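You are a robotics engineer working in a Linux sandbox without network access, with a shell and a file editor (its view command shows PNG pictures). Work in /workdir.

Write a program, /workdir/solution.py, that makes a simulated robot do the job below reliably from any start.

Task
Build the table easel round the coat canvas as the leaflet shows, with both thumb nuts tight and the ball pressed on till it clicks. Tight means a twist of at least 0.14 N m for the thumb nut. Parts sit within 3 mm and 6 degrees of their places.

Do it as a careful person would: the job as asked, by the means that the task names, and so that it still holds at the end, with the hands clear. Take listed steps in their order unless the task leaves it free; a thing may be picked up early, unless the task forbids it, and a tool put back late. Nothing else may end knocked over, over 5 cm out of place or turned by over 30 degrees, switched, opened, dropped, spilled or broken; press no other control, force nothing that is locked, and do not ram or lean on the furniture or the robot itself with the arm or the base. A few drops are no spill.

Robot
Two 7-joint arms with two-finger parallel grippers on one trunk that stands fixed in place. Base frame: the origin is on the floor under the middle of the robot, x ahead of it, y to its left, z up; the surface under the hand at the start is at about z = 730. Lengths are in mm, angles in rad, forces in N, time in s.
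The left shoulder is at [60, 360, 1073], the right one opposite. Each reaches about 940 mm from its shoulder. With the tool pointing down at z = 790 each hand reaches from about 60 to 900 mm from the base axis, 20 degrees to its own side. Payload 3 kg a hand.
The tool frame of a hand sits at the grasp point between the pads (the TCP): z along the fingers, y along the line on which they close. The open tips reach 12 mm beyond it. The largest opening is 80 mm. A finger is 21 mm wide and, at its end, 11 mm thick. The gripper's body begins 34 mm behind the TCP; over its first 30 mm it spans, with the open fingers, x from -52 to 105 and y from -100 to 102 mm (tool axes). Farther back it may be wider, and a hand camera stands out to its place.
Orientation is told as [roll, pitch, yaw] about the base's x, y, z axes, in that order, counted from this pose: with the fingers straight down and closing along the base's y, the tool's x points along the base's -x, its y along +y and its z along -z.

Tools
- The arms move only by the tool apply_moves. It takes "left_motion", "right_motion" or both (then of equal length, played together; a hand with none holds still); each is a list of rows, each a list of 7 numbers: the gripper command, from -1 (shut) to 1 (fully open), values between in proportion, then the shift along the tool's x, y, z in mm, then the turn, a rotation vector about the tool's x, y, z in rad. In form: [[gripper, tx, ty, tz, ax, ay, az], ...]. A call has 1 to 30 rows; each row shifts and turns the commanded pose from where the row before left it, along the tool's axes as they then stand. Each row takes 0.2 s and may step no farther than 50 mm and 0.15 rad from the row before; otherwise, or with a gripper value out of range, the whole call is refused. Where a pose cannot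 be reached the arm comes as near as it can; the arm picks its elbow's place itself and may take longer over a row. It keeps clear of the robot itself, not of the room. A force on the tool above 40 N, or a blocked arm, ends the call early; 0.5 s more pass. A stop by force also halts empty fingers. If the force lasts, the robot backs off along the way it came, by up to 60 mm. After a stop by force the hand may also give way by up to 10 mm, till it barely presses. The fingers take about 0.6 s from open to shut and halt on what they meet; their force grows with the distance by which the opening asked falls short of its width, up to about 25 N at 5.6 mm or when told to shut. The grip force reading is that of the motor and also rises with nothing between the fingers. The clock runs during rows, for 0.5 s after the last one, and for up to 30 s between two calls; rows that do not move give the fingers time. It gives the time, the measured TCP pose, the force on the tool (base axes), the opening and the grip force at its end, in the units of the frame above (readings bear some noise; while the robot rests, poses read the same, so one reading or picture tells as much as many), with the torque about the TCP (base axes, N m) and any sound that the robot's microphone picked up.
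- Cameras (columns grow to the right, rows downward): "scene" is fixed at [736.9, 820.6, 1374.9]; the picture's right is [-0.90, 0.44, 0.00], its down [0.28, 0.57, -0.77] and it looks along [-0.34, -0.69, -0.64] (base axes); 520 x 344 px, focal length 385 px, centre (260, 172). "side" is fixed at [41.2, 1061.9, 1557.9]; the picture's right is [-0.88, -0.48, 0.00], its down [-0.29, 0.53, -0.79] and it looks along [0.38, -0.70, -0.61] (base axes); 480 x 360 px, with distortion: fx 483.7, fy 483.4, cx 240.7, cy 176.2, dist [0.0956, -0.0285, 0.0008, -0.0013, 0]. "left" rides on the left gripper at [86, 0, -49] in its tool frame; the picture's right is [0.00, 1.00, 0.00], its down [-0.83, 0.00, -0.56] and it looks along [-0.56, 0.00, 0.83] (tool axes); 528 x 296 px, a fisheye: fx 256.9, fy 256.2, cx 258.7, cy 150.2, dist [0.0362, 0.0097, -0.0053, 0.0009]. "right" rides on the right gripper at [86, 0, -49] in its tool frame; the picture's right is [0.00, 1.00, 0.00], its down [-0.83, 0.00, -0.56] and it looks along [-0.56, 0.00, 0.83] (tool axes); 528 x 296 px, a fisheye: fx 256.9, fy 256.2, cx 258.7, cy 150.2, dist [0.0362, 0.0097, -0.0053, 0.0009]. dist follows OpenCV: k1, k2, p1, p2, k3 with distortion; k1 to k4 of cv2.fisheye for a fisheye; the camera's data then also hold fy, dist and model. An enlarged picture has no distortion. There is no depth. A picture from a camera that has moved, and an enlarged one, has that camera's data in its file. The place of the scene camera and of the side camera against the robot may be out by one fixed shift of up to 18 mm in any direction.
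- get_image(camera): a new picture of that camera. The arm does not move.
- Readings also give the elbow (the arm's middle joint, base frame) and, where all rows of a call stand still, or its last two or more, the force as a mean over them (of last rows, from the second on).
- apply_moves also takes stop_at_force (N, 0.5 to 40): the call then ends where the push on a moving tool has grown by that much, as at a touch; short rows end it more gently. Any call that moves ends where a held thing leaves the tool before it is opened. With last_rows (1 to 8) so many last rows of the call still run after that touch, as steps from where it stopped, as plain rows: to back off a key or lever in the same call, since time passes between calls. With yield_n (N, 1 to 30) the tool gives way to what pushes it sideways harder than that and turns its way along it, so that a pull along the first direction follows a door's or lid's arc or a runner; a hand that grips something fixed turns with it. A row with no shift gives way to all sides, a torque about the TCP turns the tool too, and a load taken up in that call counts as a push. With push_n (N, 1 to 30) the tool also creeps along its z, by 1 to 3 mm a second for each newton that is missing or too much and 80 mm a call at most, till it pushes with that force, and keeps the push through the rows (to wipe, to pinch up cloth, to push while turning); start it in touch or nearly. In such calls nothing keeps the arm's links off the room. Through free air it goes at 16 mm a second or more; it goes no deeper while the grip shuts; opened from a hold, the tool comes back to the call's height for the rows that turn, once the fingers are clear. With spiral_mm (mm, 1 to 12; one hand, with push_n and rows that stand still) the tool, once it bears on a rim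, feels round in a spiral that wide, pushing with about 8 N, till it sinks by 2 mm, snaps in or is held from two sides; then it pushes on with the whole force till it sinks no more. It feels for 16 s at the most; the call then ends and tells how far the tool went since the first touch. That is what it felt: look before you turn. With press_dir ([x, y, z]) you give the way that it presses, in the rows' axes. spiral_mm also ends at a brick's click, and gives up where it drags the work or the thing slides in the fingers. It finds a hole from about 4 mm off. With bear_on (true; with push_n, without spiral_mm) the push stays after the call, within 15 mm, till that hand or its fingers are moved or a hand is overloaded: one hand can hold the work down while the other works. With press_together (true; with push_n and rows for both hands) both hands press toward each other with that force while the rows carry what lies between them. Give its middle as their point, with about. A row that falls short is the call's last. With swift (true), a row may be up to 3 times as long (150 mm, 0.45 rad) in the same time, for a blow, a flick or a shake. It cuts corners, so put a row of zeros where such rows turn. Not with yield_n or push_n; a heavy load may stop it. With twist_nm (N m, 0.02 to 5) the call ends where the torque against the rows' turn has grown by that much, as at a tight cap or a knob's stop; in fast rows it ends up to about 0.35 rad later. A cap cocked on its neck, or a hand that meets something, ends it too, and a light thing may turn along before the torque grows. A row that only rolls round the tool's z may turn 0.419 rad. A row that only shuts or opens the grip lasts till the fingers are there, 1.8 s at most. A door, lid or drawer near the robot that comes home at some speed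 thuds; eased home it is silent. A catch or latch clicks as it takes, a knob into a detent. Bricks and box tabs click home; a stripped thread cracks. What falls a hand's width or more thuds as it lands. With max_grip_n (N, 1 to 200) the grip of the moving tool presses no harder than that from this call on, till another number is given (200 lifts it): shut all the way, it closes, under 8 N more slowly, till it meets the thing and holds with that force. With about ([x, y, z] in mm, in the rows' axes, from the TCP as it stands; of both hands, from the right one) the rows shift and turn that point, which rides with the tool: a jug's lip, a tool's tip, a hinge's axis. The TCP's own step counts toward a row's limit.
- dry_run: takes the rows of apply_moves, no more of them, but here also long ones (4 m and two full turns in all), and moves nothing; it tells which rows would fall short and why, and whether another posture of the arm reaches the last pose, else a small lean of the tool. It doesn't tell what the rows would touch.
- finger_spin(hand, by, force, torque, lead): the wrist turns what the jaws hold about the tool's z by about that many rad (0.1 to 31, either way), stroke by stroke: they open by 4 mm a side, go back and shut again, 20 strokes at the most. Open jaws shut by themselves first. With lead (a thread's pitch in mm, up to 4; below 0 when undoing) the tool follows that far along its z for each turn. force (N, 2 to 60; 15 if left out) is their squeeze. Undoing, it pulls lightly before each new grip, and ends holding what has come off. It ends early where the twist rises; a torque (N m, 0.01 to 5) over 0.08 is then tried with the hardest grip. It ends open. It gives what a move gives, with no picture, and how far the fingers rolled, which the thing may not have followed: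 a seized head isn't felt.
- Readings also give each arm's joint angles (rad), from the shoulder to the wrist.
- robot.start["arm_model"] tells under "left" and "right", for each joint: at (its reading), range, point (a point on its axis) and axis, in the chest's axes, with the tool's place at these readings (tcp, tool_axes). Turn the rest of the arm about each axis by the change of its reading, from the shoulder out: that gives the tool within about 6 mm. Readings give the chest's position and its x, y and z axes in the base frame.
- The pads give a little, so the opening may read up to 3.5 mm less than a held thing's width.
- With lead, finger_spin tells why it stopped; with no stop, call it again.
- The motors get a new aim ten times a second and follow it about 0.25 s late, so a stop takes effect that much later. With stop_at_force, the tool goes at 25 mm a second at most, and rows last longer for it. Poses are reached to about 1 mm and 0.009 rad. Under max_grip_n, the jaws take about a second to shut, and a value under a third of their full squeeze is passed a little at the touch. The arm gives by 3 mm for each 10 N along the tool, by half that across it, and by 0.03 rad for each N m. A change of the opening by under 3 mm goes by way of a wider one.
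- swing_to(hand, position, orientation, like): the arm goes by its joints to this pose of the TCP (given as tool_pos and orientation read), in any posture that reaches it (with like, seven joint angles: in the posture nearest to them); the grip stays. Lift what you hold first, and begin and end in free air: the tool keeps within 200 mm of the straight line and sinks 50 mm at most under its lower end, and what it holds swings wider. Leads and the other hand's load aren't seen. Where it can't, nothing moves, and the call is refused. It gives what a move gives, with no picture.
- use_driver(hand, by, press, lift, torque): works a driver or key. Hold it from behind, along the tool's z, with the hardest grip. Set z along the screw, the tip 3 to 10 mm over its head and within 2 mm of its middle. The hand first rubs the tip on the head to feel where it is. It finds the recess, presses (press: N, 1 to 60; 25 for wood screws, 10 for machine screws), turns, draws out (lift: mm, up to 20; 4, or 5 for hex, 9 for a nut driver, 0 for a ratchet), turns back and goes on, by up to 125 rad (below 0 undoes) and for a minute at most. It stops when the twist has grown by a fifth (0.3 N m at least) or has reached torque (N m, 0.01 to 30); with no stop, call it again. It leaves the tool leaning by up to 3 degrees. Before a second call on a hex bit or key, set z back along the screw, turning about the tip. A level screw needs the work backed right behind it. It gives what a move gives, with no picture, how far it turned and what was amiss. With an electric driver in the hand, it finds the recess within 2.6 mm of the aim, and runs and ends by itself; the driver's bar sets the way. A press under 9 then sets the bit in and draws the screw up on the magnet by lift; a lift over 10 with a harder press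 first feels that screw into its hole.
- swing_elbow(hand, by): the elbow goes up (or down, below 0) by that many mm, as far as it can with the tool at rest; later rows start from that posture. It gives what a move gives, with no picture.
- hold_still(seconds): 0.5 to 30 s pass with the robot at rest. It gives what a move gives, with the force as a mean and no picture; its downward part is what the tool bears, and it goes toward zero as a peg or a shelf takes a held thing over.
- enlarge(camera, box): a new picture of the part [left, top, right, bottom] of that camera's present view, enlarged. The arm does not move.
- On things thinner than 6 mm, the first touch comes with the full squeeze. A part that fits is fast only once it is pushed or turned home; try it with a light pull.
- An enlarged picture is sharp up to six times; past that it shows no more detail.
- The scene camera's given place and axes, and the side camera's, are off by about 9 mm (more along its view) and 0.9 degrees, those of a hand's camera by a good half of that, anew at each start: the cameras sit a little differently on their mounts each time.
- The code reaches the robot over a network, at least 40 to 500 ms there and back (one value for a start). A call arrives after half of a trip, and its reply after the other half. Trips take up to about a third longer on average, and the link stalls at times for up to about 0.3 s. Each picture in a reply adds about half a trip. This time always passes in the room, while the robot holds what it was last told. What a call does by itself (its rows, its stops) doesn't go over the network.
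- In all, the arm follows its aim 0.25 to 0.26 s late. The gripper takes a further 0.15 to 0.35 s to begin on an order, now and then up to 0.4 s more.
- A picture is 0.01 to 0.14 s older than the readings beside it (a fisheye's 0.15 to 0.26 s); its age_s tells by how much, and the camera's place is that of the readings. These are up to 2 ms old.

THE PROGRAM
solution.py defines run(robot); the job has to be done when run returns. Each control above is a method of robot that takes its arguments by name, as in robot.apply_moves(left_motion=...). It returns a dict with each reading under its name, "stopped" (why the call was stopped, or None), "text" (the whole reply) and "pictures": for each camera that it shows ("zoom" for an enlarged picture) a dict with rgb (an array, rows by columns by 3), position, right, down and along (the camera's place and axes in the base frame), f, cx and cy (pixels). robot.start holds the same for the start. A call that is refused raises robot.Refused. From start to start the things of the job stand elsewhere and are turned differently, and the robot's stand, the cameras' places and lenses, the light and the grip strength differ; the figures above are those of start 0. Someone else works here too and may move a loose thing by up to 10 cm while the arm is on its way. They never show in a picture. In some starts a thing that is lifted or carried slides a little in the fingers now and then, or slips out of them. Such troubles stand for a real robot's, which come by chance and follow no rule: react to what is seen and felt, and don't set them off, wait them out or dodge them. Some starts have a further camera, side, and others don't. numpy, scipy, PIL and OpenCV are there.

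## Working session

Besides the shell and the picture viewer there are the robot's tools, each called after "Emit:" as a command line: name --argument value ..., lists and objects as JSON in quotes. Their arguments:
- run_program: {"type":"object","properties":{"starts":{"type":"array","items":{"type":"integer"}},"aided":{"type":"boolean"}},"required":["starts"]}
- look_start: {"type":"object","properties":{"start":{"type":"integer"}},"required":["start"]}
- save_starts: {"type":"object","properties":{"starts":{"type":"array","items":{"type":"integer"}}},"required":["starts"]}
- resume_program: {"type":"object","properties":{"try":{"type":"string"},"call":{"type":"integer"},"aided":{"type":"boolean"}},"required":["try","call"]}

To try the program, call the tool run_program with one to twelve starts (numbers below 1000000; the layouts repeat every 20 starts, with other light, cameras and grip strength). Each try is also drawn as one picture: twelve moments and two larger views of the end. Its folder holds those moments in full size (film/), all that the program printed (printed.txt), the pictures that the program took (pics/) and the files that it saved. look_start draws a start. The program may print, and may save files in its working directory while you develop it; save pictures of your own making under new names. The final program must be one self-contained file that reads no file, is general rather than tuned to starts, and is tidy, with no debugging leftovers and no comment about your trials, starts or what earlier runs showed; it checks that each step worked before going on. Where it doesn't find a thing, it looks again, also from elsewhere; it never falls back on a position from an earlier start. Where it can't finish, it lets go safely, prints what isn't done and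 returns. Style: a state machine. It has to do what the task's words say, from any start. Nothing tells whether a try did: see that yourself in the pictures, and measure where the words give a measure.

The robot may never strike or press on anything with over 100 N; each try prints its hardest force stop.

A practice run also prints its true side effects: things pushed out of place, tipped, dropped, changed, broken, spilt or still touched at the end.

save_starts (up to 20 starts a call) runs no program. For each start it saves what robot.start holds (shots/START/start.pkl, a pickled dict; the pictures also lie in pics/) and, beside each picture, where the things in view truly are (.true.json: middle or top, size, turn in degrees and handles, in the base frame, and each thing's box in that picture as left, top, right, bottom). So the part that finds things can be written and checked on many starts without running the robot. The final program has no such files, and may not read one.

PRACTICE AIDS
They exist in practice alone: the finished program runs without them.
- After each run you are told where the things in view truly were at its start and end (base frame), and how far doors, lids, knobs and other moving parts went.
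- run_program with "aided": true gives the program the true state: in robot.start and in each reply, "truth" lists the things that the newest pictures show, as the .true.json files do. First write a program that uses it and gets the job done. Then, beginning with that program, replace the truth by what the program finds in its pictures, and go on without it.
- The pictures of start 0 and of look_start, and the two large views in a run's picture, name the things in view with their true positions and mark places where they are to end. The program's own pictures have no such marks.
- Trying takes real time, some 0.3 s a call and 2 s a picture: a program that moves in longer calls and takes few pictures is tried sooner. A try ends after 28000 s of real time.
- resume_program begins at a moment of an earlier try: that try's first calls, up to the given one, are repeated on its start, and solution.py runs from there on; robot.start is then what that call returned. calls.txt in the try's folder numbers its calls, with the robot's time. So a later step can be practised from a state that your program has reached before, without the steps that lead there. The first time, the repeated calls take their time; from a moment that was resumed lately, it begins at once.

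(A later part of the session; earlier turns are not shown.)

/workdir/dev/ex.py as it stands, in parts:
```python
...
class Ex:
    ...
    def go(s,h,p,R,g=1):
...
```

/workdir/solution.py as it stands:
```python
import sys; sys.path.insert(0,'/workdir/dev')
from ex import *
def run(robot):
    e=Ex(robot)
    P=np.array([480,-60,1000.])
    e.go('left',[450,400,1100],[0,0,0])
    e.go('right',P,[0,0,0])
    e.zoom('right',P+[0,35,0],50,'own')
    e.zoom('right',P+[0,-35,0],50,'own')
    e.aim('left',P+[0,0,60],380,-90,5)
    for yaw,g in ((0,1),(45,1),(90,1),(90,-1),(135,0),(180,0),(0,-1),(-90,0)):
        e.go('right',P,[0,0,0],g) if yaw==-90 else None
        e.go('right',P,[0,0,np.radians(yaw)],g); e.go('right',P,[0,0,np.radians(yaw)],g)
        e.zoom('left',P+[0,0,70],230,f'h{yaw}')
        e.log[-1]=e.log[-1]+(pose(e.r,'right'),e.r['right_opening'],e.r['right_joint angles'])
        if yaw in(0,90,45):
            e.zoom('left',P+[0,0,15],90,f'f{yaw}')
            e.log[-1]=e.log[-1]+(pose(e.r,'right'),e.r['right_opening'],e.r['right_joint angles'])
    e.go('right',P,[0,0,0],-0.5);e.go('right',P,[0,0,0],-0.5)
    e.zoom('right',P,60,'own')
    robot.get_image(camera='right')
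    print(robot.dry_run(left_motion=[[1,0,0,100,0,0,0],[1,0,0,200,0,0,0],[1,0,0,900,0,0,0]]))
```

View /workdir/view/a.png

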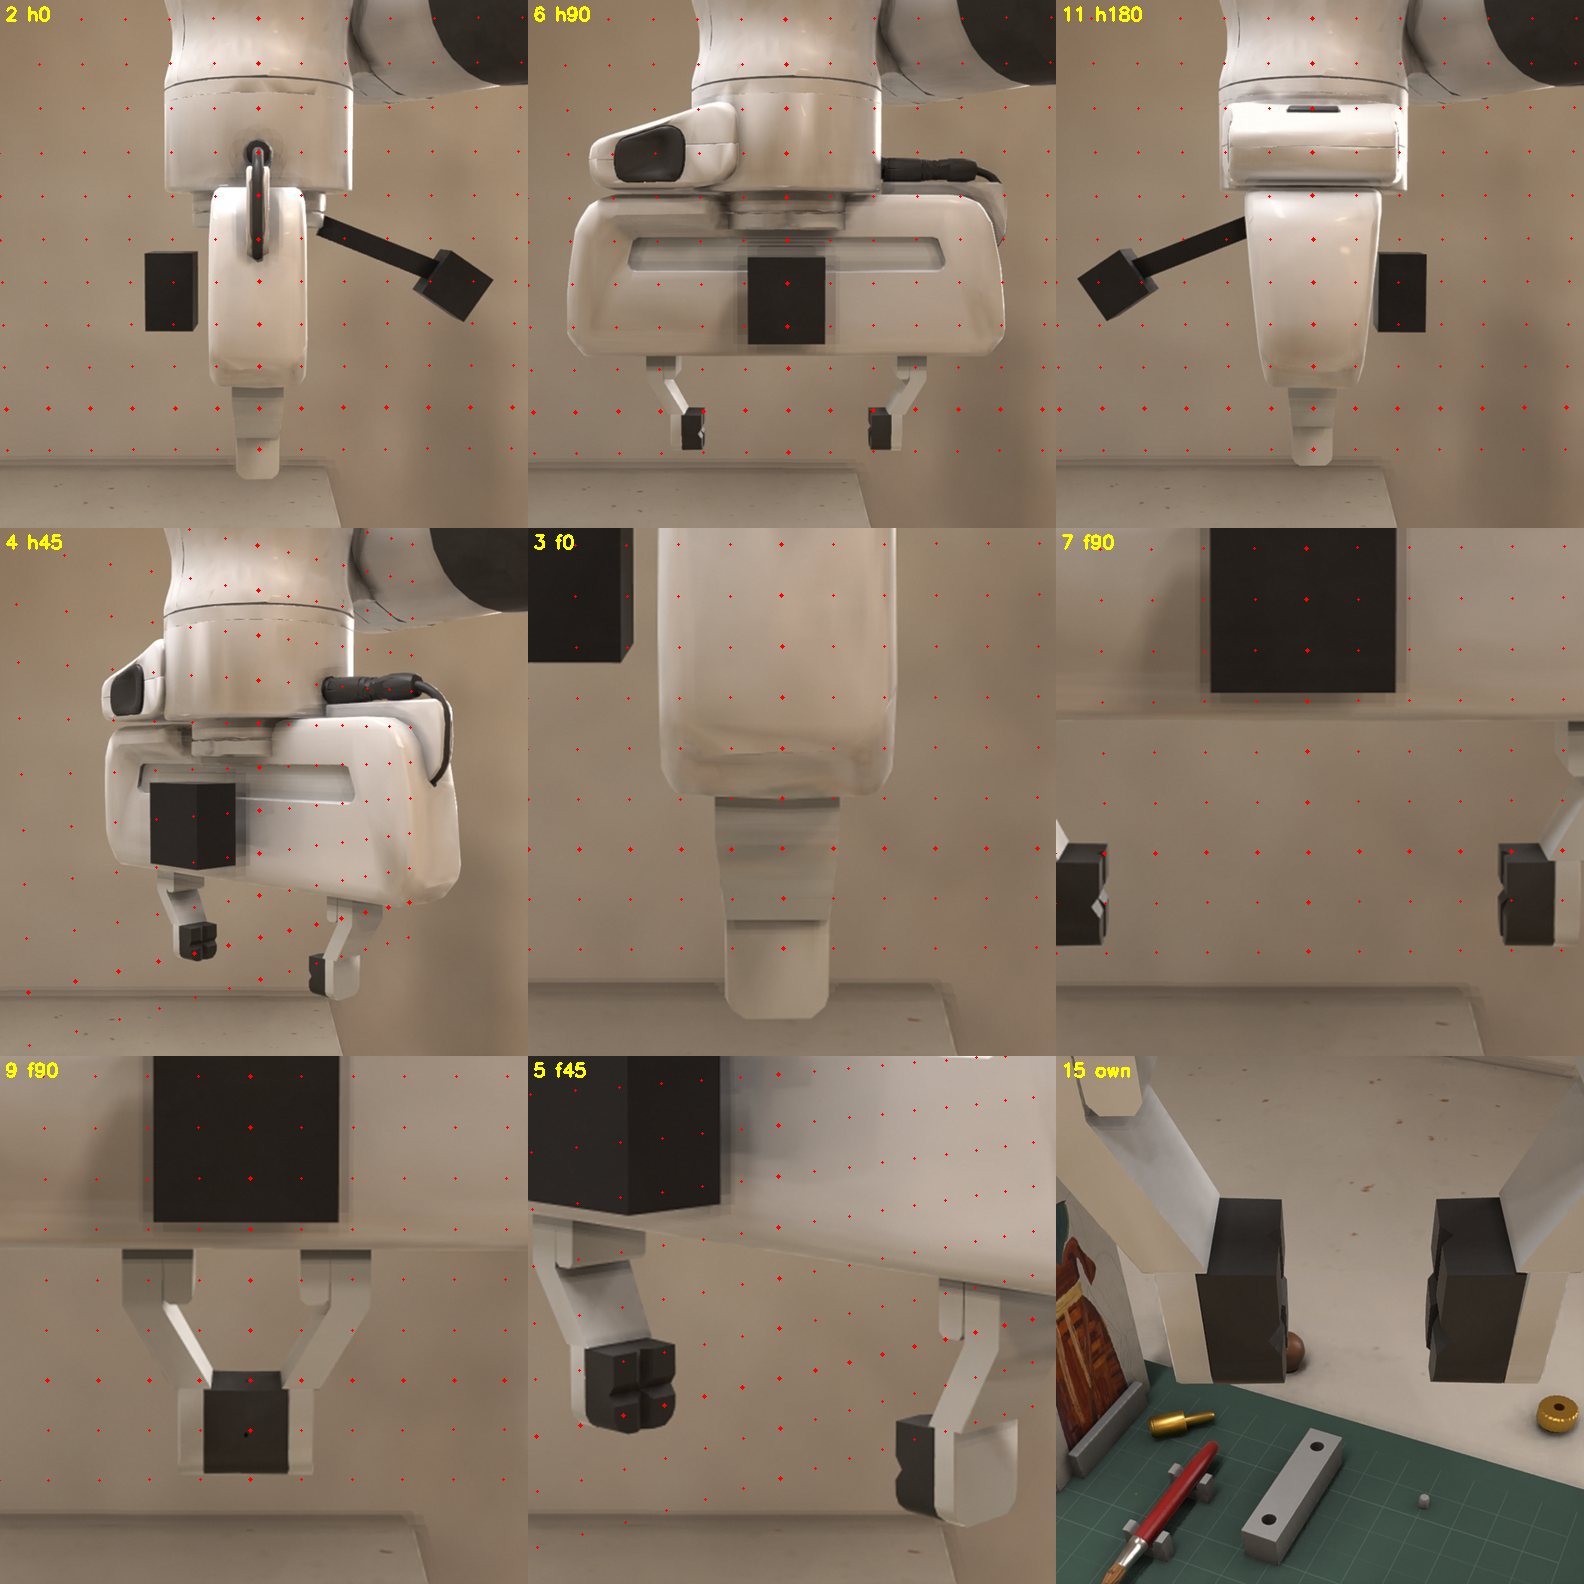

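```bash
cd /workdir
mkdir -p src; cat > src/a_geometry.py <<'E'
import itertools

import cv2
import numpy as np
from scipy.spatial import ConvexHull
from scipy.spatial.transform import Rotation

# ---------------------------------------------------------------------------
# Poses (4 x 4 matrices, mm)
# ---------------------------------------------------------------------------

X, Y, Z = np.eye(3)
DEG = np.pi / 180


def unit(v):
    v = np.asarray(v, float)
    return v / np.maximum(np.linalg.norm(v, axis=-1, keepdims=True), 1e-12)


def rot(vector):
    return cv2.Rodrigues(np.asarray(vector, float))[0]


def rotvec(R):
    return Rotation.from_matrix(R[:3, :3]).as_rotvec()


def frame(p=(0, 0, 0), R=None):
    T = np.eye(4)
    T[:3, 3] = p
    if R is not None:
        T[:3, :3] = R
    return T


def turn(vector):
    return frame(R=rot(vector))


def inv(T):
    return frame(-T[:3, :3].T @ T[:3, 3], T[:3, :3].T)


def apply(T, points):
    return np.asarray(points, float) @ T[:3, :3].T + T[:3, 3]


def shifted(T, offset):
    return frame(T[:3, 3] + offset, T[:3, :3])


def gap(A, B):
    """Distance and angle between two poses."""
    cosine = (np.trace(A[:3, :3].T @ B[:3, :3]) - 1) / 2
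    return np.linalg.norm(A[:3, 3] - B[:3, 3]), np.arccos(np.clip(cosine, -1, 1))


def between(A, B, s):
    step = rotvec(A[:3, :3].T @ B[:3, :3])
    return frame(A[:3, 3] + s * (B[:3, 3] - A[:3, 3]), A[:3, :3] @ rot(s * step))


def swing(a, b):
    """The smallest rotation that takes direction a to direction b."""
    a, b = unit(a), unit(b)
    axis = np.cross(a, b)
    if np.linalg.norm(axis) < 1e-9:
        axis = np.cross(a, X if abs(a[0]) < 0.9 else Y)
    return rot(unit(axis) * np.arccos(np.clip(a @ b, -1, 1)))


def tool_frame(p, approach, closing):
    z = unit(approach)
    y = unit(closing - z * (z @ closing))
    return frame(p, np.column_stack([np.cross(y, z), y, z]))


# ---------------------------------------------------------------------------
# Shapes: convex solids with the edges that show in a picture
# ---------------------------------------------------------------------------

class Shape:
    """A rigid thing, put together from blocks, turned pieces and hole rims."""

    def __init__(self, step=3.0):
        self.step = step
        self.solids = []
        self.planes = []
        self.lathes = []
        self.points = np.zeros((0, 3))
        self.tangents = np.zeros((0, 3))

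    def solid(self, vertices):
        vertices = np.asarray(vertices, float)
        self.solids.append(vertices)
        self.planes.append(np.unique(ConvexHull(vertices).equations.round(5), axis=0))
        return self

    def line(self, a, b):
        a, b = np.array(a, float), np.array(b, float)
        n = int(max(3, np.linalg.norm(b - a) / self.step))
        s = np.linspace(0, 1, n + 2)[1:-1, None]
        self.points = np.vstack([self.points, a + s * (b - a)])
        self.tangents = np.vstack([self.tangents, np.tile(unit(b - a), (n, 1))])
        return self

    def rectangle(self, x, y, z):
        """An axis-parallel rectangle: two of x, y and z are ranges."""
        c = list(itertools.product(*[np.atleast_1d(v) for v in (x, y, z)]))
        for i, j in ((0, 1), (1, 3), (3, 2), (2, 0)):
            self.line(c[i], c[j])
        return self

    def circle(self, centre, radius, axis=Z):
        a = np.linspace(0, 2 * np.pi, int(max(16, 7 * radius / self.step)), endpoint=False)
        ring = np.column_stack([np.cos(a), np.sin(a), 0 * a]) @ swing(Z, axis).T
        self.points = np.vstack([self.points, np.add(centre, radius * ring)])
        self.tangents = np.vstack([self.tangents, np.cross(axis, ring)])
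        return self

    def block(self, x, y, z, edges='xyz', base=True):
        """A block with its edges along the named axes; base=False omits the lowest."""
        c = np.array(list(itertools.product(x, y, z)), float)
        for i, j in itertools.combinations(range(8), 2):
            along = np.flatnonzero(c[i] != c[j])
            if len(along) == 1 and 'xyz'[along[0]] in edges and (base or c[j, 2] != z[0]):
                self.line(c[i], c[j])
        return self.solid(c)

    def lathe(self, profile, at=(0, 0, 0), axis=Z):
        """A convex turned piece; the profile lists (radius, height) from below."""
        profile = np.array(profile, float)
        T = frame(at, swing(Z, axis))
        self.lathes.append((profile, T))
        a = np.linspace(0, 2 * np.pi, 16, endpoint=False)
        rings = [np.column_stack([r * np.cos(a), r * np.sin(a), z + 0 * a]) for r, z in profile]
        return self.solid(apply(T, np.vstack(rings)))

    def done(self):
        self.vertices = np.vstack(self.solids)
        low, high = self.vertices.min(0), self.vertices.max(0)
        self.centre = (low + high) / 2
        self.radius = np.linalg.norm(self.vertices - self.centre, axis=1).max()
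        self.cloud = np.vstack([self._surface(v) for v in self.solids])
        return self

    @staticmethod
    def _surface(vertices, spacing=4.0):
        """Points that cover a solid's surface."""
        found = []
        for a, b, c in vertices[ConvexHull(vertices).simplices]:
            n = int(np.ceil(max(np.linalg.norm(e) for e in (b - a, c - a, c - b)) / spacing * 1.5))
            u, v = np.triu_indices(n + 1)
            found.append(a + np.outer(u, b - a) / n + np.outer(n - v, c - a) / n)
        found = np.vstack(found)
        _, first = np.unique(np.round(found / spacing), axis=0, return_index=True)
        return np.vstack([vertices[::1 + len(vertices) // 40], found[first]])

    def blocks(self, eye, points, shrink=0.3):
        """Which sight lines from eye to the points pass through the shape."""
        hidden = np.zeros(len(points), bool)
        rays = points - eye
        for planes in self.planes:
            start = planes[:, :3] @ eye + planes[:, 3] + shrink
            rate = rays @ planes[:, :3].T
            rate[np.abs(rate) < 1e-9] = 1e-9
            t = -start / rate
            enter = np.where(rate < 0, t, 0).max(1)
            leave = np.where(rate > 0, t, 1).min(1)
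            hidden |= enter < np.minimum(leave, 1)
        return hidden

    def _contour(self, profile, eye):
        """Outline points and tangents of a turned piece, seen from eye."""
        r, z = profile.T
        bearing, reach = np.arctan2(eye[1], eye[0]), max(np.hypot(eye[0], eye[1]), 1e-6)
        normal = unit(np.column_stack([np.diff(z), -np.diff(r)]))
        limit = (r[:-1] - normal[:, 1] / normal[:, 0] * (eye[2] - z[:-1])) / reach
        half = np.arccos(np.clip(limit, -1, 1))
        points, tangents = [], []
        for i in np.flatnonzero(np.abs(limit) < 1):
            for a in (bearing - half[i], bearing + half[i]):
                ends = np.column_stack([r[i:i + 2] * np.cos(a), r[i:i + 2] * np.sin(a), z[i:i + 2]])
                n = int(max(1, np.linalg.norm(ends[1] - ends[0]) / self.step))
                points.append(ends[0] + np.outer((np.arange(n) + 0.5) / n, ends[1] - ends[0]))
                tangents.append(np.tile(unit(ends[1] - ends[0]), (n, 1)))
        half = np.r_[np.pi * (eye[2] < z[0]), half, np.pi * (eye[2] > z[-1])]
        for i in range(len(r)):
            n = int(abs(half[i + 1] - half[i]) * r[i] / self.step + 0.5)
            if n:
                a = half[i] + (half[i + 1] - half[i]) * (np.arange(n) + 0.5) / n
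                a = np.r_[bearing - a, bearing + a]
                points.append(np.column_stack([r[i] * np.cos(a), r[i] * np.sin(a), z[i] + 0 * a]))
                tangents.append(np.column_stack([-np.sin(a), np.cos(a), 0 * a]))
        if not points:
            return np.zeros((0, 3)), np.zeros((0, 3))
        return np.vstack(points), np.vstack(tangents)

    def edges(self, eye):
        """Points and tangents of all edges that are in sight from eye."""
        points, tangents = [self.points], [self.tangents]
        for profile, T in self.lathes:
            p, t = self._contour(profile, apply(inv(T), eye))
            points.append(apply(T, p))
            tangents.append(t @ T[:3, :3].T)
        points, tangents = np.vstack(points), np.vstack(tangents)
        seen = ~self.blocks(eye, points)
        return points[seen], tangents[seen]
E
cat > dev/meas.py <<'E'
"""rough first calibration + rectified views"""
import pickle,sys,numpy as np
exec(open('/workdir/src/a_geometry.py').read())
L=pickle.load(open('/workdir/runs/004_start16/log.pkl','rb'))
for h in ('left','right'):
    Ts=[]
    for l in L:
        if l[1]!=h: continue
        z=l[2]; C=frame(z['position'],np.column_stack([z['right'],z['down'],z['along']]))
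        T=inv(frame(l[3],l[4]))@C; Ts.append(np.r_[T[:3,3],T[:3,2],T[:3,0]])
    print(h,np.median(Ts,0).round(4),np.std(Ts,0).round(4))
E
python3 dev/meas.py
```

```text
left [ 8.64923e+01  2.32900e-01 -4.83135e+01 -5.63100e-01 -4.00000e-04
  8.26400e-01 -2.00000e-03  1.00000e+00 -9.00000e-04] [2.246e-01 4.625e-01 1.795e-01 6.000e-04 1.200e-03 4.000e-04 6.000e-04
 0.000e+00 1.200e-03]
right [ 8.61246e+01 -6.90300e-01 -4.85837e+01 -5.63500e-01 -1.20000e-03
  8.26100e-01 -2.10000e-03  1.00000e+00 -1.00000e-04] [4.196e-01 3.643e-01 1.851e-01 5.000e-04 1.200e-03 4.000e-04 7.000e-04
 0.000e+00 1.100e-03]
```

```bash
cd /workdir; cat > solution.py <<'E'
import sys,time; sys.path.insert(0,'/workdir/dev')
from ex import *
def run(robot):
    e=Ex(robot)
    def show(tag,r):
        print(tag,r['clock'],r['left_tool_pos'],r['left_orientation'],r['left_ft_force'],r['left_opening'])
    def cam():
        z=robot.get_image(camera='left'); p=z['pictures']['left']; print('   cam',p['position'],p['along'],p['right'],list(z))
    show('start',robot.start); p=robot.start['pictures']['left']; print('   cam',p['position'],p['along'],p['right'])
    e.go('left',[550,200,900],[0.3,-0.3,0.4]); show('go',e.r)
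    for i in range(4):
        show('hold',robot.hold_still(seconds=0.5))
    cam()
    for i in range(3):
        show('zero',robot.apply_moves(left_motion=[[1,0,0,0,0,0,0]]))
    e.go('left',[550,200,900],[0,0,0]); show('go',e.r)
    for d in (0,0,0.3,0.3,0.3,-0.3,-0.3,1,1,-1,-1,3,-3,0,0):
        show(f'y{d}',robot.apply_moves(left_motion=[[1,0,d,0,0,0,0],[1,0,0,0,0,0,0]]))
    for d in (0.003,0.003,0.003,-0.003,-0.01,0.01,0):
        show(f'rx{d}',robot.apply_moves(left_motion=[[1,0,0,0,d,0,0],[1,0,0,0,0,0,0]]))
    cam(); cam()
    t=time.time()
    for i in range(6):
        show('big',robot.apply_moves(left_motion=[[1,0,20*(-1)**i,0,0,0,0]]*5+[[1,0,0,0,0,0,0]]*i))
    print('real',time.time()-t); t=time.time()
    robot.hold_still(seconds=20); print('real hold',time.time()-t); t=time.time()
    robot.enlarge(camera='left',box=[200,100,300,200]); print('real zoom',time.time()-t); t=time.time()
    robot.get_image(camera='left'); print('real img',time.time()-t); t=time.time()
    print(robot.dry_run(left_motion=[[1,0,0,10,0,0,0]]*20)); print('real dry',time.time()-t); t=time.time()
    for g in (0,-0.5,-0.45,-0.3,-1,-0.8):
        show(f'g{g}',robot.apply_moves(left_motion=[[g,0,0,0,0,0,0]]))
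E
```

```text
(no output)
```

Emit:
run_program --starts '[16,3]'

```text
start 16: the program ran to its end; ended at 84 s after 50 calls; force stops 0; side effects: none; picture: runs/006_start16/film.png
truly, at the start (base frame, mm): easel upright middle [465.0, 267.0, 753.0], turned 112.0 degrees; brass peg middle [674.0, -270.0, 744.0], turned 131.0 degrees; easel upright middle [517.0, 267.0, 753.0], turned 112.0 degrees; brass peg middle [388.0, -194.0, 750.0], turned 125.0 degrees; easel ledge middle [587.0, 265.0, 746.0], turned -90.0 degrees; head rail middle [650.0, 333.0, 747.0], turned 98.0 degrees; easel mast middle [725.0, 266.0, 755.0], turned 162.0 degrees; coat canvas middle [720.0, -245.0, 813.0], turned -90.0 degrees; canvas clamp middle [579.0, -121.0, 746.0], turned 159.0 degrees; pencil drawer middle [444.0, -82.0, 749.0], turned 150.0 degrees; blue water pot middle [724.0, -370.0, 745.0], turned 52.0 degrees; short red brush middle [643.0, -195.0, 751.0], turned -180.0 degrees; thumb nut middle [471.0, -375.0, 737.0], turned 60.0 degrees; thumb nut middle [742.0, -28.0, 745.0], turned -74.0 degrees; ball finial middle [648.0, -360.0, 742.0], turned 95.0 degrees; easel box middle [637.0, 30.0, 770.0], turned -90.0 degrees
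truly, at the end (base frame, mm): easel upright middle [465.0, 267.0, 753.0], turned 112.0 degrees; brass peg middle [674.0, -270.0, 744.0], turned 131.0 degrees; easel upright middle [517.0, 267.0, 753.0], turned 112.0 degrees; brass peg middle [388.0, -194.0, 750.0], turned 125.0 degrees; easel ledge middle [587.0, 265.0, 746.0], turned -90.0 degrees; head rail middle [650.0, 333.0, 747.0], turned 98.0 degrees; easel mast middle [725.0, 266.0, 755.0], turned 162.0 degrees; coat canvas middle [720.0, -245.0, 813.0], turned -90.0 degrees; canvas clamp middle [579.0, -121.0, 746.0], turned 159.0 degrees; pencil drawer middle [444.0, -82.0, 749.0], turned 150.0 degrees; blue water pot middle [724.0, -370.0, 745.0], turned 52.0 degrees; short red brush middle [643.0, -195.0, 751.0], turned -180.0 degrees; thumb nut middle [471.0, -375.0, 737.0], turned 60.0 degrees; thumb nut middle [742.0, -28.0, 745.0], turned -74.0 degrees; ball finial middle [648.0, -360.0, 742.0], turned 95.0 degrees; easel box middle [637.0, 30.0, 770.0], turned -90.0 degrees
.8, -0.5, -0.1] 80.1
y1 23.3 [548.8, 204.4, 899.4] [0.0, -0.002, 0.002] [-0.5, 0.4, 0.8] 80.1
y-1 24.5 [548.7, 203.2, 899.6] [0.0, -0.002, 0.002] [1.0, -0.1, -0.6] 80.1
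y-1 25.7 [548.7, 203.3, 899.6] [0.0, -0.002, 0.002] [0.9, -0.6, -0.5] 80.1
y3 26.9 [548.8, 205.4, 899.6] [0.0, -0.002, 0.002] [0.7, -0.3, -0.4] 80.1
y-3 28.0 [548.0, 202.6, 899.5] [0.0, -0.002, 0.002] [0.7, 0.6, -0.1] 80.1
y0 29.2 [548.0, 202.6, 899.5] [0.0, -0.002, 0.002] [-0.6, 0.1, 0.9] 80.1
y0 30.4 [548.0, 202.6, 899.5] [0.0, -0.002, 0.002] [0.2, -0.4, -0.2] 80.1
rx0.003 31.6 [548.4, 202.2, 899.6] [0.0, -0.002, 0.002] [-0.7, 0.3, -0.4] 80.1
rx0.003 32.7 [548.5, 202.4, 899.7] [-0.005, 0.005, 0.002] [-2.0, -0.1, 0.2] 80.1
rx0.003 33.9 [548.5, 202.4, 899.6] [-0.005, 0.005, 0.002] [-0.3, -0.5, -0.2] 80.1
rx-0.003 35.1 [548.5, 202.4, 899.6] [-0.005, 0.005, 0.002] [0.6, 0.6, -0.7] 80.1
rx-0.01 36.3 [548.5, 202.2, 899.6] [0.007, 0.003, 0.002] [-0.7, -0.5, 0.5] 80.1
rx0.01 37.5 [548.5, 202.4, 899.6] [-0.005, 0.005, 0.002] [-0.9, 0.4, 0.9] 80.1
rx0 38.6 [548.5, 202.4, 899.6] [-0.005, 0.005, 0.002] [0.1, -0.3, -0.1] 80.1
   cam [462.3 202.9 948.6] [ 0.5592 -0.0045 -0.8291] [-1.0e-04  1.0e+00 -5.5e-03] ['stopped', 'text', 'taken', 'pictures']
   cam [462.3 202.9 948.6] [ 0.5591 -0.0044 -0.8291] [-1.0e-04  1.0e+00 -5.5e-03] ['stopped', 'text', 'taken', 'pictures']
big 41.2 [548.1, 301.9, 899.3] [-0.007, 0.005, 0.002] [0.4, 0.0, -0.1] 80.1
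big 43.2 [548.6, 201.4, 899.5] [-0.005, 0.005, 0.002] [-0.1, 0.2, -0.4] 80.1
big 45.4 [547.7, 301.9, 899.1] [-0.005, 0.005, 0.002] [-0.1, 0.4, 0.0] 80.1
big 47.8 [547.7, 203.7, 899.6] [-0.005, 0.005, 0.002] [0.7, 0.1, -0.7] 80.1
big 50.4 [548.0, 302.9, 900.0] [-0.005, 0.005, 0.002] [1.2, 0.7, -0.3] 80.1
big 53.1 [547.9, 202.1, 898.8] [-0.005, 0.005, 0.002] [0.9, -0.8, -0.7] 80.1
real 8.912407398223877
real hold 10.405165910720825
real zoom 1.7958970069885254
real img 1.565065860748291
{'stopped': None, 'text': 'every row is in reach', 'every row is in reach': '', 'pictures': {}}
real dry 0.3222770690917969
g0 76.4 [547.9, 202.1, 898.8] [-0.005, 0.005, 0.002] [-1.0, 0.4, 0.2] 39.7
g-0.5 77.8 [547.9, 202.1, 898.8] [-0.005, 0.005, 0.002] [-0.5, -0.2, 0.4] 19.9
g-0.45 79.3 [547.9, 202.1, 898.8] [-0.005, 0.005, 0.002] [0.3, -0.6, -0.6] 22.0
g-0.3 80.7 [547.9, 202.1, 898.8] [-0.005, 0.005, 0.002] [0.4, -0.2, -0.3] 28.0
g-1 82.1 [547.9, 202.1, 898.8] [-0.005, 0.005, 0.002] [0.3, -0.3, 0.2] 0.1
g-0.8 84.0 [547.9, 202.1, 898.8] [-0.005, 0.005, 0.002] [-0.2, -0.6, 0.2] 8.1

start 3: the program ran to its end; ended at 88 s after 50 calls; force stops 0; side effects: none; picture: runs/006_start3/film.png
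truly, at the start (base frame, mm): easel upright middle [465.0, 367.0, 753.0], turned 109.0 degrees; brass peg middle [807.0, -103.0, 750.0], turned -29.0 degrees; easel upright middle [517.0, 367.0, 753.0], turned 109.0 degrees; brass peg middle [400.0, -22.0, 750.0], turned -147.0 degrees; easel ledge middle [587.0, 365.0, 746.0], turned -90.0 degrees; head rail middle [665.0, 365.0, 747.0], turned -90.0 degrees; easel mast middle [725.0, 366.0, 755.0], turned 162.0 degrees; coat canvas middle [720.0, -145.0, 813.0], turned -90.0 degrees; canvas clamp middle [786.0, -188.0, 742.0], turned 123.0 degrees; pencil drawer middle [445.0, 197.0, 749.0], turned -1.0 degrees; blue water pot middle [452.0, -241.0, 745.0], turned -53.0 degrees; short red brush middle [643.0, -95.0, 751.0], turned -180.0 degrees; thumb nut middle [543.0, 2.0, 745.0], turned 171.0 degrees; thumb nut middle [641.0, -233.0, 741.0], turned 179.0 degrees; ball finial middle [477.0, 31.0, 750.0], turned 151.0 degrees; easel box middle [638.0, 130.0, 770.0], turned -90.0 degrees
truly, at the end (base frame, mm): easel upright middle [465.0, 367.0, 753.0], turned 109.0 degrees; brass peg middle [807.0, -103.0, 750.0], turned -29.0 degrees; easel upright middle [517.0, 367.0, 753.0], turned 109.0 degrees; brass peg middle [400.0, -22.0, 750.0], turned -147.0 degrees; easel ledge middle [587.0, 365.0, 746.0], turned -90.0 degrees; head rail middle [665.0, 365.0, 747.0], turned -90.0 degrees; easel mast middle [725.0, 366.0, 755.0], turned 162.0 degrees; coat canvas middle [720.0, -145.0, 813.0], turned -90.0 degrees; canvas clamp middle [786.0, -188.0, 742.0], turned 123.0 degrees; pencil drawer middle [445.0, 197.0, 749.0], turned -1.0 degrees; blue water pot middle [452.0, -241.0, 745.0], turned -53.0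 degrees; short red brush middle [643.0, -95.0, 751.0], turned -180.0 degrees; thumb nut middle [543.0, 2.0, 745.0], turned 171.0 degrees; thumb nut middle [641.0, -233.0, 741.0], turned 179.0 degrees; ball finial middle [477.0, 31.0, 750.0], turned 151.0 degrees; easel box middle [638.0, 130.0, 770.0], turned -90.0 degrees
5, -0.002, 0.003] [0.3, 0.4, -0.2] 80.0
y1 24.9 [550.4, 202.9, 900.5] [-0.005, -0.002, 0.003] [-0.2, 0.0, 0.4] 80.0
y-1 26.1 [549.7, 201.9, 900.4] [-0.005, -0.002, 0.001] [-0.8, -0.6, 0.5] 80.0
y-1 27.3 [550.5, 200.6, 900.6] [-0.005, -0.002, 0.003] [-0.9, 0.0, 1.0] 80.0
y3 28.5 [550.0, 203.8, 900.2] [-0.005, -0.002, 0.003] [0.2, 0.2, -0.7] 80.0
y-3 29.8 [550.2, 200.7, 900.2] [-0.005, -0.002, 0.001] [-0.1, -0.2, 1.3] 80.0
y0 31.0 [550.2, 200.8, 900.2] [-0.005, -0.002, 0.003] [0.5, 0.8, -0.3] 80.0
y0 32.2 [550.2, 200.8, 900.2] [-0.005, -0.002, 0.003] [-0.3, 0.5, 0.3] 80.0
rx0.003 33.4 [550.2, 200.8, 900.2] [-0.005, -0.002, 0.003] [0.2, -1.0, 0.6] 80.0
rx0.003 34.6 [550.2, 200.8, 900.2] [-0.005, -0.002, 0.003] [0.9, 0.2, 0.0] 80.0
rx0.003 35.8 [550.3, 200.9, 900.2] [-0.014, 0.001, 0.004] [0.8, 0.0, -0.1] 80.0
rx-0.003 37.1 [550.3, 200.9, 900.2] [-0.014, 0.001, 0.004] [0.4, 0.1, -0.7] 80.0
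rx-0.01 38.3 [550.2, 200.9, 900.1] [0.0, -0.004, 0.002] [0.3, 0.0, -0.2] 80.0
rx0.01 39.5 [550.3, 201.0, 900.2] [-0.009, 0.0, 0.002] [0.8, -0.1, 0.3] 80.0
rx0 40.8 [550.3, 201.0, 900.2] [-0.009, 0.0, 0.002] [0.4, -0.8, -0.1] 80.0
   cam [463.5 201.3 948.7] [ 0.5627 -0.0064 -0.8266] [-0.0021  1.     -0.0092] ['stopped', 'text', 'taken', 'pictures']
   cam [463.5 201.3 948.7] [ 0.5627 -0.0064 -0.8266] [-0.0021  1.     -0.0092] ['stopped', 'text', 'taken', 'pictures']
big 43.6 [550.0, 301.0, 899.1] [-0.011, 0.0, 0.002] [0.0, 0.9, 0.7] 80.0
big 45.6 [549.9, 201.1, 901.2] [-0.007, 0.0, 0.004] [-0.9, -0.3, -0.3] 80.0
big 47.8 [550.2, 301.2, 899.6] [-0.009, 0.0, 0.002] [0.3, -0.7, 0.6] 80.0
big 50.3 [550.4, 200.2, 900.3] [-0.009, 0.0, 0.002] [0.0, 0.5, -0.1] 80.0
big 52.9 [550.4, 301.1, 899.2] [-0.009, 0.0, 0.002] [-0.1, 0.2, -0.4] 80.0
big 55.7 [550.2, 201.0, 900.2] [-0.009, 0.0, 0.002] [-0.5, -0.5, -1.2] 80.0
real 8.603337049484253
real hold 10.77018928527832
real zoom 1.7041773796081543
real img 1.5157816410064697
{'stopped': None, 'text': 'every row is in reach', 'every row is in reach': '', 'pictures': {}}
real dry 0.4050107002258301
g0 79.3 [550.7, 200.7, 900.4] [-0.007, 0.0, 0.002] [-0.1, -0.1, -0.1] 40.0
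g-0.5 81.1 [550.7, 200.7, 900.4] [-0.007, 0.0, 0.002] [0.7, 0.3, 0.4] 20.1
g-0.45 82.8 [550.7, 200.7, 900.4] [-0.007, 0.0, 0.002] [-1.4, 0.6, -0.3] 22.2
g-0.3 84.3 [550.8, 200.7, 900.4] [-0.007, 0.0, 0.002] [0.1, 0.0, -0.2] 28.1
g-1 85.7 [550.7, 200.7, 900.4] [-0.007, 0.0, 0.002] [0.5, 0.2, -0.3] 0.0
g-0.8 87.5 [550.7, 200.7, 900.4] [-0.007, 0.0, 0.002] [0.4, 0.4, 1.5] 8.0
```

```bash
cd /workdir; ls -la --time-style=full-iso runs/00[67]*/{solution.py,printed.txt,film.png}; cat runs/006*/printed.txt; grep real runs/007*/printed.txt
```

```text
-rw-r--r-- 1 agent agent 1601722 1970-01-01 00:00:00.000000000 +0000 runs/006_start16/film.png
-rw-r--r-- 1 agent agent    4037 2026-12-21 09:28:27.166284857 +0000 runs/006_start16/printed.txt
-rw-r--r-- 1 agent agent    1768 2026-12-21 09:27:22.789109715 +0000 runs/006_start16/solution.py
-rw-r--r-- 1 agent agent 1559783 1970-01-01 00:00:00.000000000 +0000 runs/006_start3/film.png
-rw-r--r-- 1 agent agent    4025 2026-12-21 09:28:29.390284989 +0000 runs/006_start3/printed.txt
-rw-r--r-- 1 agent agent    1768 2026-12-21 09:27:23.367045866 +0000 runs/006_start3/solution.py
start 0.0 [629.6, 240.6, 1011.3] [0.0, 0.0, 0.0] [-0.9, -0.5, 0.1] 80.1
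   cam [ 543.3  240.8 1059.6] [ 5.636e-01 -5.000e-04 -8.261e-01] [1.1e-03 1.0e+00 1.0e-04]
go 2.1 [551.5, 197.4, 900.0] [0.298, -0.302, 0.398] [0.6, 0.9, -0.2] 80.1
hold 3.4 [551.5, 197.4, 900.1] [0.298, -0.3, 0.398] [-0.1, 0.9, -0.1] 80.1
hold 4.7 [551.5, 197.4, 900.1] [0.298, -0.3, 0.398] [-0.3, -0.2, -0.2] 80.1
hold 5.9 [551.5, 197.4, 900.1] [0.298, -0.3, 0.398] [-0.1, -0.6, 0.1] 80.1
hold 7.2 [551.5, 197.4, 900.1] [0.298, -0.3, 0.398] [-0.3, 0.3, -0.2] 80.1
   cam [468.  147.5 918.7] [ 0.6184  0.5225 -0.5871] [-0.4497  0.8479  0.2807] ['stopped', 'text', 'taken', 'pictures']
zero 8.6 [551.5, 197.4, 900.1] [0.298, -0.3, 0.398] [-0.1, 0.4, -0.1] 80.1
zero 9.6 [551.5, 197.4, 900.1] [0.298, -0.3, 0.398] [0.1, 0.1, -0.2] 80.1
zero 10.6 [551.5, 197.4, 900.1] [0.298, -0.3, 0.398] [-0.2, -0.2, 0.1] 80.1
go 12.7 [548.9, 201.9, 899.6] [-0.002, -0.002, 0.002] [0.3, 0.1, 0.1] 80.1
y0 13.9 [548.9, 201.9, 899.5] [0.0, -0.002, 0.002] [0.8, -0.2, -0.8] 80.1
y0 15.1 [548.9, 201.9, 899.5] [0.0, -0.002, 0.002] [0.1, -0.6, 0.3] 80.1
y0.3 16.2 [548.9, 201.9, 899.5] [0.0, -0.002, 0.002] [0.4, -0.1, -0.4] 80.1
y0.3 17.4 [548.9, 201.9, 899.5] [0.0, -0.002, 0.002] [-1.2, -1.5, 0.5] 80.1
y0.3 18.6 [549.0, 203.4, 899.5] [0.0, -0.002, 0.002] [0.6, 0.2, -0.6] 80.1
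y-0.3 19.8 [549.2, 202.8, 899.6] [0.0, -0.002, 0.002] [0.2, 0.7, 0.3] 80.1
y-0.3 21.0 [549.2, 202.8, 899.7] [0.0, -0.002, 0.002] [0.2, -0.9, -0.1] 80.1
y1 22.2 [549.2, 202.8, 899.7] [0.0, -0.002, 0.002] [0.8, -0.5, -0.1] 80.1
y1 23.3 [548.8, 204.4, 899.4] [0.0, -0.002, 0.002] [-0.5, 0.4, 0.8] 80.1
y-1 24.5 [548.7, 203.2, 899.6] [0.0, -0.002, 0.002] [1.0, -0.1, -0.6] 80.1
y-1 25.7 [548.7, 203.3, 899.6] [0.0, -0.002, 0.002] [0.9, -0.6, -0.5] 80.1
y3 26.9 [548.8, 205.4, 899.6] [0.0, -0.002, 0.002] [0.7, -0.3, -0.4] 80.1
y-3 28.0 [548.0, 202.6, 899.5] [0.0, -0.002, 0.002] [0.7, 0.6, -0.1] 80.1
y0 29.2 [548.0, 202.6, 899.5] [0.0, -0.002, 0.002] [-0.6, 0.1, 0.9] 80.1
y0 30.4 [548.0, 202.6, 899.5] [0.0, -0.002, 0.002] [0.2, -0.4, -0.2] 80.1
rx0.003 31.6 [548.4, 202.2, 899.6] [0.0, -0.002, 0.002] [-0.7, 0.3, -0.4] 80.1
rx0.003 32.7 [548.5, 202.4, 899.7] [-0.005, 0.005, 0.002] [-2.0, -0.1, 0.2] 80.1
rx0.003 33.9 [548.5, 202.4, 899.6] [-0.005, 0.005, 0.002] [-0.3, -0.5, -0.2] 80.1
rx-0.003 35.1 [548.5, 202.4, 899.6] [-0.005, 0.005, 0.002] [0.6, 0.6, -0.7] 80.1
rx-0.01 36.3 [548.5, 202.2, 899.6] [0.007, 0.003, 0.002] [-0.7, -0.5, 0.5] 80.1
rx0.01 37.5 [548.5, 202.4, 899.6] [-0.005, 0.005, 0.002] [-0.9, 0.4, 0.9] 80.1
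rx0 38.6 [548.5, 202.4, 899.6] [-0.005, 0.005, 0.002] [0.1, -0.3, -0.1] 80.1
   cam [462.3 202.9 948.6] [ 0.5592 -0.0045 -0.8291] [-1.0e-04  1.0e+00 -5.5e-03] ['stopped', 'text', 'taken', 'pictures']
   cam [462.3 202.9 948.6] [ 0.5591 -0.0044 -0.8291] [-1.0e-04  1.0e+00 -5.5e-03] ['stopped', 'text', 'taken', 'pictures']
big 41.2 [548.1, 301.9, 899.3] [-0.007, 0.005, 0.002] [0.4, 0.0, -0.1] 80.1
big 43.2 [548.6, 201.4, 899.5] [-0.005, 0.005, 0.002] [-0.1, 0.2, -0.4] 80.1
big 45.4 [547.7, 301.9, 899.1] [-0.005, 0.005, 0.002] [-0.1, 0.4, 0.0] 80.1
big 47.8 [547.7, 203.7, 899.6] [-0.005, 0.005, 0.002] [0.7, 0.1, -0.7] 80.1
big 50.4 [548.0, 302.9, 900.0] [-0.005, 0.005, 0.002] [1.2, 0.7, -0.3] 80.1
big 53.1 [547.9, 202.1, 898.8] [-0.005, 0.005, 0.002] [0.9, -0.8, -0.7] 80.1
real 8.912407398223877
real hold 10.405165910720825
real zoom 1.7958970069885254
real img 1.565065860748291
{'stopped': None, 'text': 'every row is in reach', 'every row is in reach': '', 'pictures': {}}
real dry 0.3222770690917969
g0 76.4 [547.9, 202.1, 898.8] [-0.005, 0.005, 0.002] [-1.0, 0.4, 0.2] 39.7
g-0.5 77.8 [547.9, 202.1, 898.8] [-0.005, 0.005, 0.002] [-0.5, -0.2, 0.4] 19.9
g-0.45 79.3 [547.9, 202.1, 898.8] [-0.005, 0.005, 0.002] [0.3, -0.6, -0.6] 22.0
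g-0.3 80.7 [547.9, 202.1, 898.8] [-0.005, 0.005, 0.002] [0.4, -0.2, -0.3] 28.0
g-1 82.1 [547.9, 202.1, 898.8] [-0.005, 0.005, 0.002] [0.3, -0.3, 0.2] 0.1
g-0.8 84.0 [547.9, 202.1, 898.8] [-0.005, 0.005, 0.002] [-0.2, -0.6, 0.2] 8.1
start 0.0 [410.0, 375.5, 1036.6] [0.0, 0.0, 0.0] [0.5, 0.3, 0.7] 80.0
   cam [ 323.6  375.6 1085.1] [ 0.5622 -0.001  -0.8269] [ 7.e-04  1.e+00 -8.e-04]
go 2.5 [549.5, 199.5, 899.6] [0.304, -0.3, 0.396] [-0.3, 0.9, 0.0] 80.0
hold 3.8 [549.5, 199.5, 899.5] [0.304, -0.3, 0.396] [0.9, -0.2, 0.5] 80.0
hold 5.1 [549.5, 199.5, 899.6] [0.304, -0.3, 0.396] [0.5, 0.2, -0.4] 80.0
hold 6.5 [549.5, 199.5, 899.5] [0.304, -0.3, 0.396] [0.2, 0.1, -0.8] 80.0
hold 7.8 [549.5, 199.5, 899.5] [0.304, -0.3, 0.396] [0.3, -0.3, -0.7] 80.0
   cam [466.2 149.3 918.6] [ 0.6149  0.5249 -0.5884] [-0.4499  0.8464  0.2848] ['stopped', 'text', 'taken', 'pictures']
zero 9.3 [549.5, 199.5, 899.6] [0.304, -0.3, 0.396] [-0.5, 0.7, 0.1] 80.0
zero 10.3 [549.5, 199.5, 899.6] [0.304, -0.3, 0.396] [0.5, -0.5, 0.3] 80.0
zero 11.4 [549.5, 199.5, 899.6] [0.304, -0.3, 0.396] [0.8, -0.2, -0.6] 80.0
go 13.7 [550.6, 200.6, 900.6] [-0.005, -0.002, 0.001] [-0.1, 0.9, 0.7] 80.0
y0 14.9 [550.5, 200.6, 900.6] [-0.005, -0.002, 0.003] [-0.3, -0.3, 0.2] 80.0
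y0 16.2 [550.6, 200.6, 900.6] [-0.005, -0.002, 0.003] [-0.1, -0.3, 0.4] 80.0
y0.3 17.4 [550.6, 200.6, 900.6] [-0.005, -0.002, 0.003] [-0.5, 0.2, -0.7] 80.0
y0.3 18.6 [550.6, 200.6, 900.6] [-0.005, -0.002, 0.003] [0.0, 0.1, 0.0] 80.0
y0.3 19.9 [550.6, 200.6, 900.6] [-0.005, -0.002, 0.003] [-1.4, 0.2, 1.1] 80.0
y-0.3 21.2 [550.6, 200.6, 900.6] [-0.005, -0.002, 0.003] [0.9, -0.2, -1.1] 80.0
y-0.3 22.4 [550.5, 200.6, 900.6] [-0.005, -0.002, 0.003] [-0.9, 0.1, 0.3] 80.0
y1 23.7 [549.8, 201.7, 900.4] [-0.005, -0.002, 0.003] [0.3, 0.4, -0.2] 80.0
y1 24.9 [550.4, 202.9, 900.5] [-0.005, -0.002, 0.003] [-0.2, 0.0, 0.4] 80.0
y-1 26.1 [549.7, 201.9, 900.4] [-0.005, -0.002, 0.001] [-0.8, -0.6, 0.5] 80.0
y-1 27.3 [550.5, 200.6, 900.6] [-0.005, -0.002, 0.003] [-0.9, 0.0, 1.0] 80.0
y3 28.5 [550.0, 203.8, 900.2] [-0.005, -0.002, 0.003] [0.2, 0.2, -0.7] 80.0
y-3 29.8 [550.2, 200.7, 900.2] [-0.005, -0.002, 0.001] [-0.1, -0.2, 1.3] 80.0
y0 31.0 [550.2, 200.8, 900.2] [-0.005, -0.002, 0.003] [0.5, 0.8, -0.3] 80.0
y0 32.2 [550.2, 200.8, 900.2] [-0.005, -0.002, 0.003] [-0.3, 0.5, 0.3] 80.0
rx0.003 33.4 [550.2, 200.8, 900.2] [-0.005, -0.002, 0.003] [0.2, -1.0, 0.6] 80.0
rx0.003 34.6 [550.2, 200.8, 900.2] [-0.005, -0.002, 0.003] [0.9, 0.2, 0.0] 80.0
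rx0.003 35.8 [550.3, 200.9, 900.2] [-0.014, 0.001, 0.004] [0.8, 0.0, -0.1] 80.0
rx-0.003 37.1 [550.3, 200.9, 900.2] [-0.014, 0.001, 0.004] [0.4, 0.1, -0.7] 80.0
rx-0.01 38.3 [550.2, 200.9, 900.1] [0.0, -0.004, 0.002] [0.3, 0.0, -0.2] 80.0
rx0.01 39.5 [550.3, 201.0, 900.2] [-0.009, 0.0, 0.002] [0.8, -0.1, 0.3] 80.0
rx0 40.8 [550.3, 201.0, 900.2] [-0.009, 0.0, 0.002] [0.4, -0.8, -0.1] 80.0
   cam [463.5 201.3 948.7] [ 0.5627 -0.0064 -0.8266] [-0.0021  1.     -0.0092] ['stopped', 'text', 'taken', 'pictures']
   cam [463.5 201.3 948.7] [ 0.5627 -0.0064 -0.8266] [-0.0021  1.     -0.0092] ['stopped', 'text', 'taken', 'pictures']
big 43.6 [550.0, 301.0, 899.1] [-0.011, 0.0, 0.002] [0.0, 0.9, 0.7] 80.0
big 45.6 [549.9, 201.1, 901.2] [-0.007, 0.0, 0.004] [-0.9, -0.3, -0.3] 80.0
big 47.8 [550.2, 301.2, 899.6] [-0.009, 0.0, 0.002] [0.3, -0.7, 0.6] 80.0
big 50.3 [550.4, 200.2, 900.3] [-0.009, 0.0, 0.002] [0.0, 0.5, -0.1] 80.0
big 52.9 [550.4, 301.1, 899.2] [-0.009, 0.0, 0.002] [-0.1, 0.2, -0.4] 80.0
big 55.7 [550.2, 201.0, 900.2] [-0.009, 0.0, 0.002] [-0.5, -0.5, -1.2] 80.0
real 8.603337049484253
real hold 10.77018928527832
real zoom 1.7041773796081543
real img 1.5157816410064697
{'stopped': None, 'text': 'every row is in reach', 'every row is in reach': '', 'pictures': {}}
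real dry 0.4050107002258301
g0 79.3 [550.7, 200.7, 900.4] [-0.007, 0.0, 0.002] [-0.1, -0.1, -0.1] 40.0
g-0.5 81.1 [550.7, 200.7, 900.4] [-0.007, 0.0, 0.002] [0.7, 0.3, 0.4] 20.1
g-0.45 82.8 [550.7, 200.7, 900.4] [-0.007, 0.0, 0.002] [-1.4, 0.6, -0.3] 22.2
g-0.3 84.3 [550.8, 200.7, 900.4] [-0.007, 0.0, 0.002] [0.1, 0.0, -0.2] 28.1
g-1 85.7 [550.7, 200.7, 900.4] [-0.007, 0.0, 0.002] [0.5, 0.2, -0.3] 0.0
g-0.8 87.5 [550.7, 200.7, 900.4] [-0.007, 0.0, 0.002] [0.4, 0.4, 1.5] 8.0grep: runs/007*/printed.txt: No such file or directory
```

```bash
cd /workdir
cat > solution.py <<'E'
import sys,time,pickle
exec(open('/workdir/src/a_geometry.py').read())
R0=np.diag([-1.,1,-1])
def P(p,rpy): return frame(p,Rotation.from_euler('xyz',rpy).as_matrix()@R0)
def run(robot):
    cmd=P(robot.start['left_tool_pos'],robot.start['left_orientation'])
    log=[]
    def go(tag,poses,still=0,**kw):
        nonlocal cmd
        rows=[]
        for T in poses:
            d,a=gap(cmd,T); n=int(max(1,np.ceil(d/45),np.ceil(a/0.14))); A=cmd
            for i in range(n):
                B=between(A,T,(i+1)/n); D=inv(cmd)@B; cmd=B
                rows.append([1.]+[float(v) for v in np.r_[D[:3,3],rotvec(D)]])
        rows+=[[1,0,0,0,0,0,0]]*still
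        r=robot.apply_moves(left_motion=rows,**kw)
        M=P(r['left_tool_pos'],r['left_orientation'])
        log.append((tag,(M[:3,3]-cmd[:3,3]).round(1),(rotvec(M[:3,:3]@cmd[:3,:3].T)*1000).round(0),r['left_joint angles']))
    rng=np.random.default_rng(1)
    for k in range(5):
        T=P([600,150,950]+rng.uniform(-80,80,3),rng.uniform(-0.4,0.4,3))
        go('far',[T])
        for j in range(2): go('z3',[shifted(T,[0,0,3]),T])
        for j in range(2): go('z1.5',[shifted(T,[0,0,1.5]),T])
        for j in range(2): go('roll',[T@turn([0,0,0.02]),T])
        for j in range(2): go('roll2',[T@turn([0,0,0.04]),T])
        go('dn10',[shifted(T,[0,0,-10])]); go('dn20',[shifted(T,[0,0,-20])],stop_at_force=5); go('dn24',[shifted(T,[0,0,-24])],stop_at_force=5)
    with open('log.txt','w') as f:
        for l in log: print(l[0],*l[1],'|',*l[2].astype(int),file=f)
E
```

```text
(no output)
```

Emit:
run_program --starts '[16]'

```text
start 16: the program ran to its end; ended at 73 s after 60 calls; force stops 0; side effects: none; picture: runs/007_start16/film.png
truly, at the start (base frame, mm): easel upright middle [465.0, 267.0, 753.0], turned 112.0 degrees; brass peg middle [674.0, -270.0, 744.0], turned 131.0 degrees; easel upright middle [517.0, 267.0, 753.0], turned 112.0 degrees; brass peg middle [388.0, -194.0, 750.0], turned 125.0 degrees; easel ledge middle [587.0, 265.0, 746.0], turned -90.0 degrees; head rail middle [650.0, 333.0, 747.0], turned 98.0 degrees; easel mast middle [725.0, 266.0, 755.0], turned 162.0 degrees; coat canvas middle [720.0, -245.0, 813.0], turned -90.0 degrees; canvas clamp middle [579.0, -121.0, 746.0], turned 159.0 degrees; pencil drawer middle [444.0, -82.0, 749.0], turned 150.0 degrees; blue water pot middle [724.0, -370.0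, 745.0], turned 52.0 degrees; short red brush middle [643.0, -195.0, 751.0], turned -180.0 degrees; thumb nut middle [471.0, -375.0, 737.0], turned 60.0 degrees; thumb nut middle [742.0, -28.0, 745.0], turned -74.0 degrees; ball finial middle [648.0, -360.0, 742.0], turned 95.0 degrees; easel box middle [637.0, 30.0, 770.0], turned -90.0 degrees
truly, at the end (base frame, mm): easel upright middle [465.0, 267.0, 753.0], turned 112.0 degrees; brass peg middle [674.0, -270.0, 744.0], turned 131.0 degrees; easel upright middle [517.0, 267.0, 753.0], turned 112.0 degrees; brass peg middle [388.0, -194.0, 750.0], turned 125.0 degrees; easel ledge middle [587.0, 265.0, 746.0], turned -90.0 degrees; head rail middle [650.0, 333.0, 747.0], turned 98.0 degrees; easel mast middle [725.0, 266.0, 755.0], turned 162.0 degrees; coat canvas middle [720.0, -245.0, 813.0], turned -90.0 degrees; canvas clamp middle [579.0, -121.0, 746.0], turned 159.0 degrees; pencil drawer middle [444.0, -82.0, 749.0], turned 150.0 degrees; blue water pot middle [724.0, -370.0, 745.0], turned 52.0 degrees; short red brush middle [643.0, -195.0, 751.0], turned -180.0 degrees; thumb nut middle [471.0, -375.0, 737.0], turned 60.0 degrees; thumb nut middle [742.0, -28.0, 745.0], turned -74.0 degrees; ball finial middle [648.0, -360.0, 742.0], turned 95.0 degrees; easel box middle [637.0, 30.0, 770.0], turned -90.0 degrees
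```

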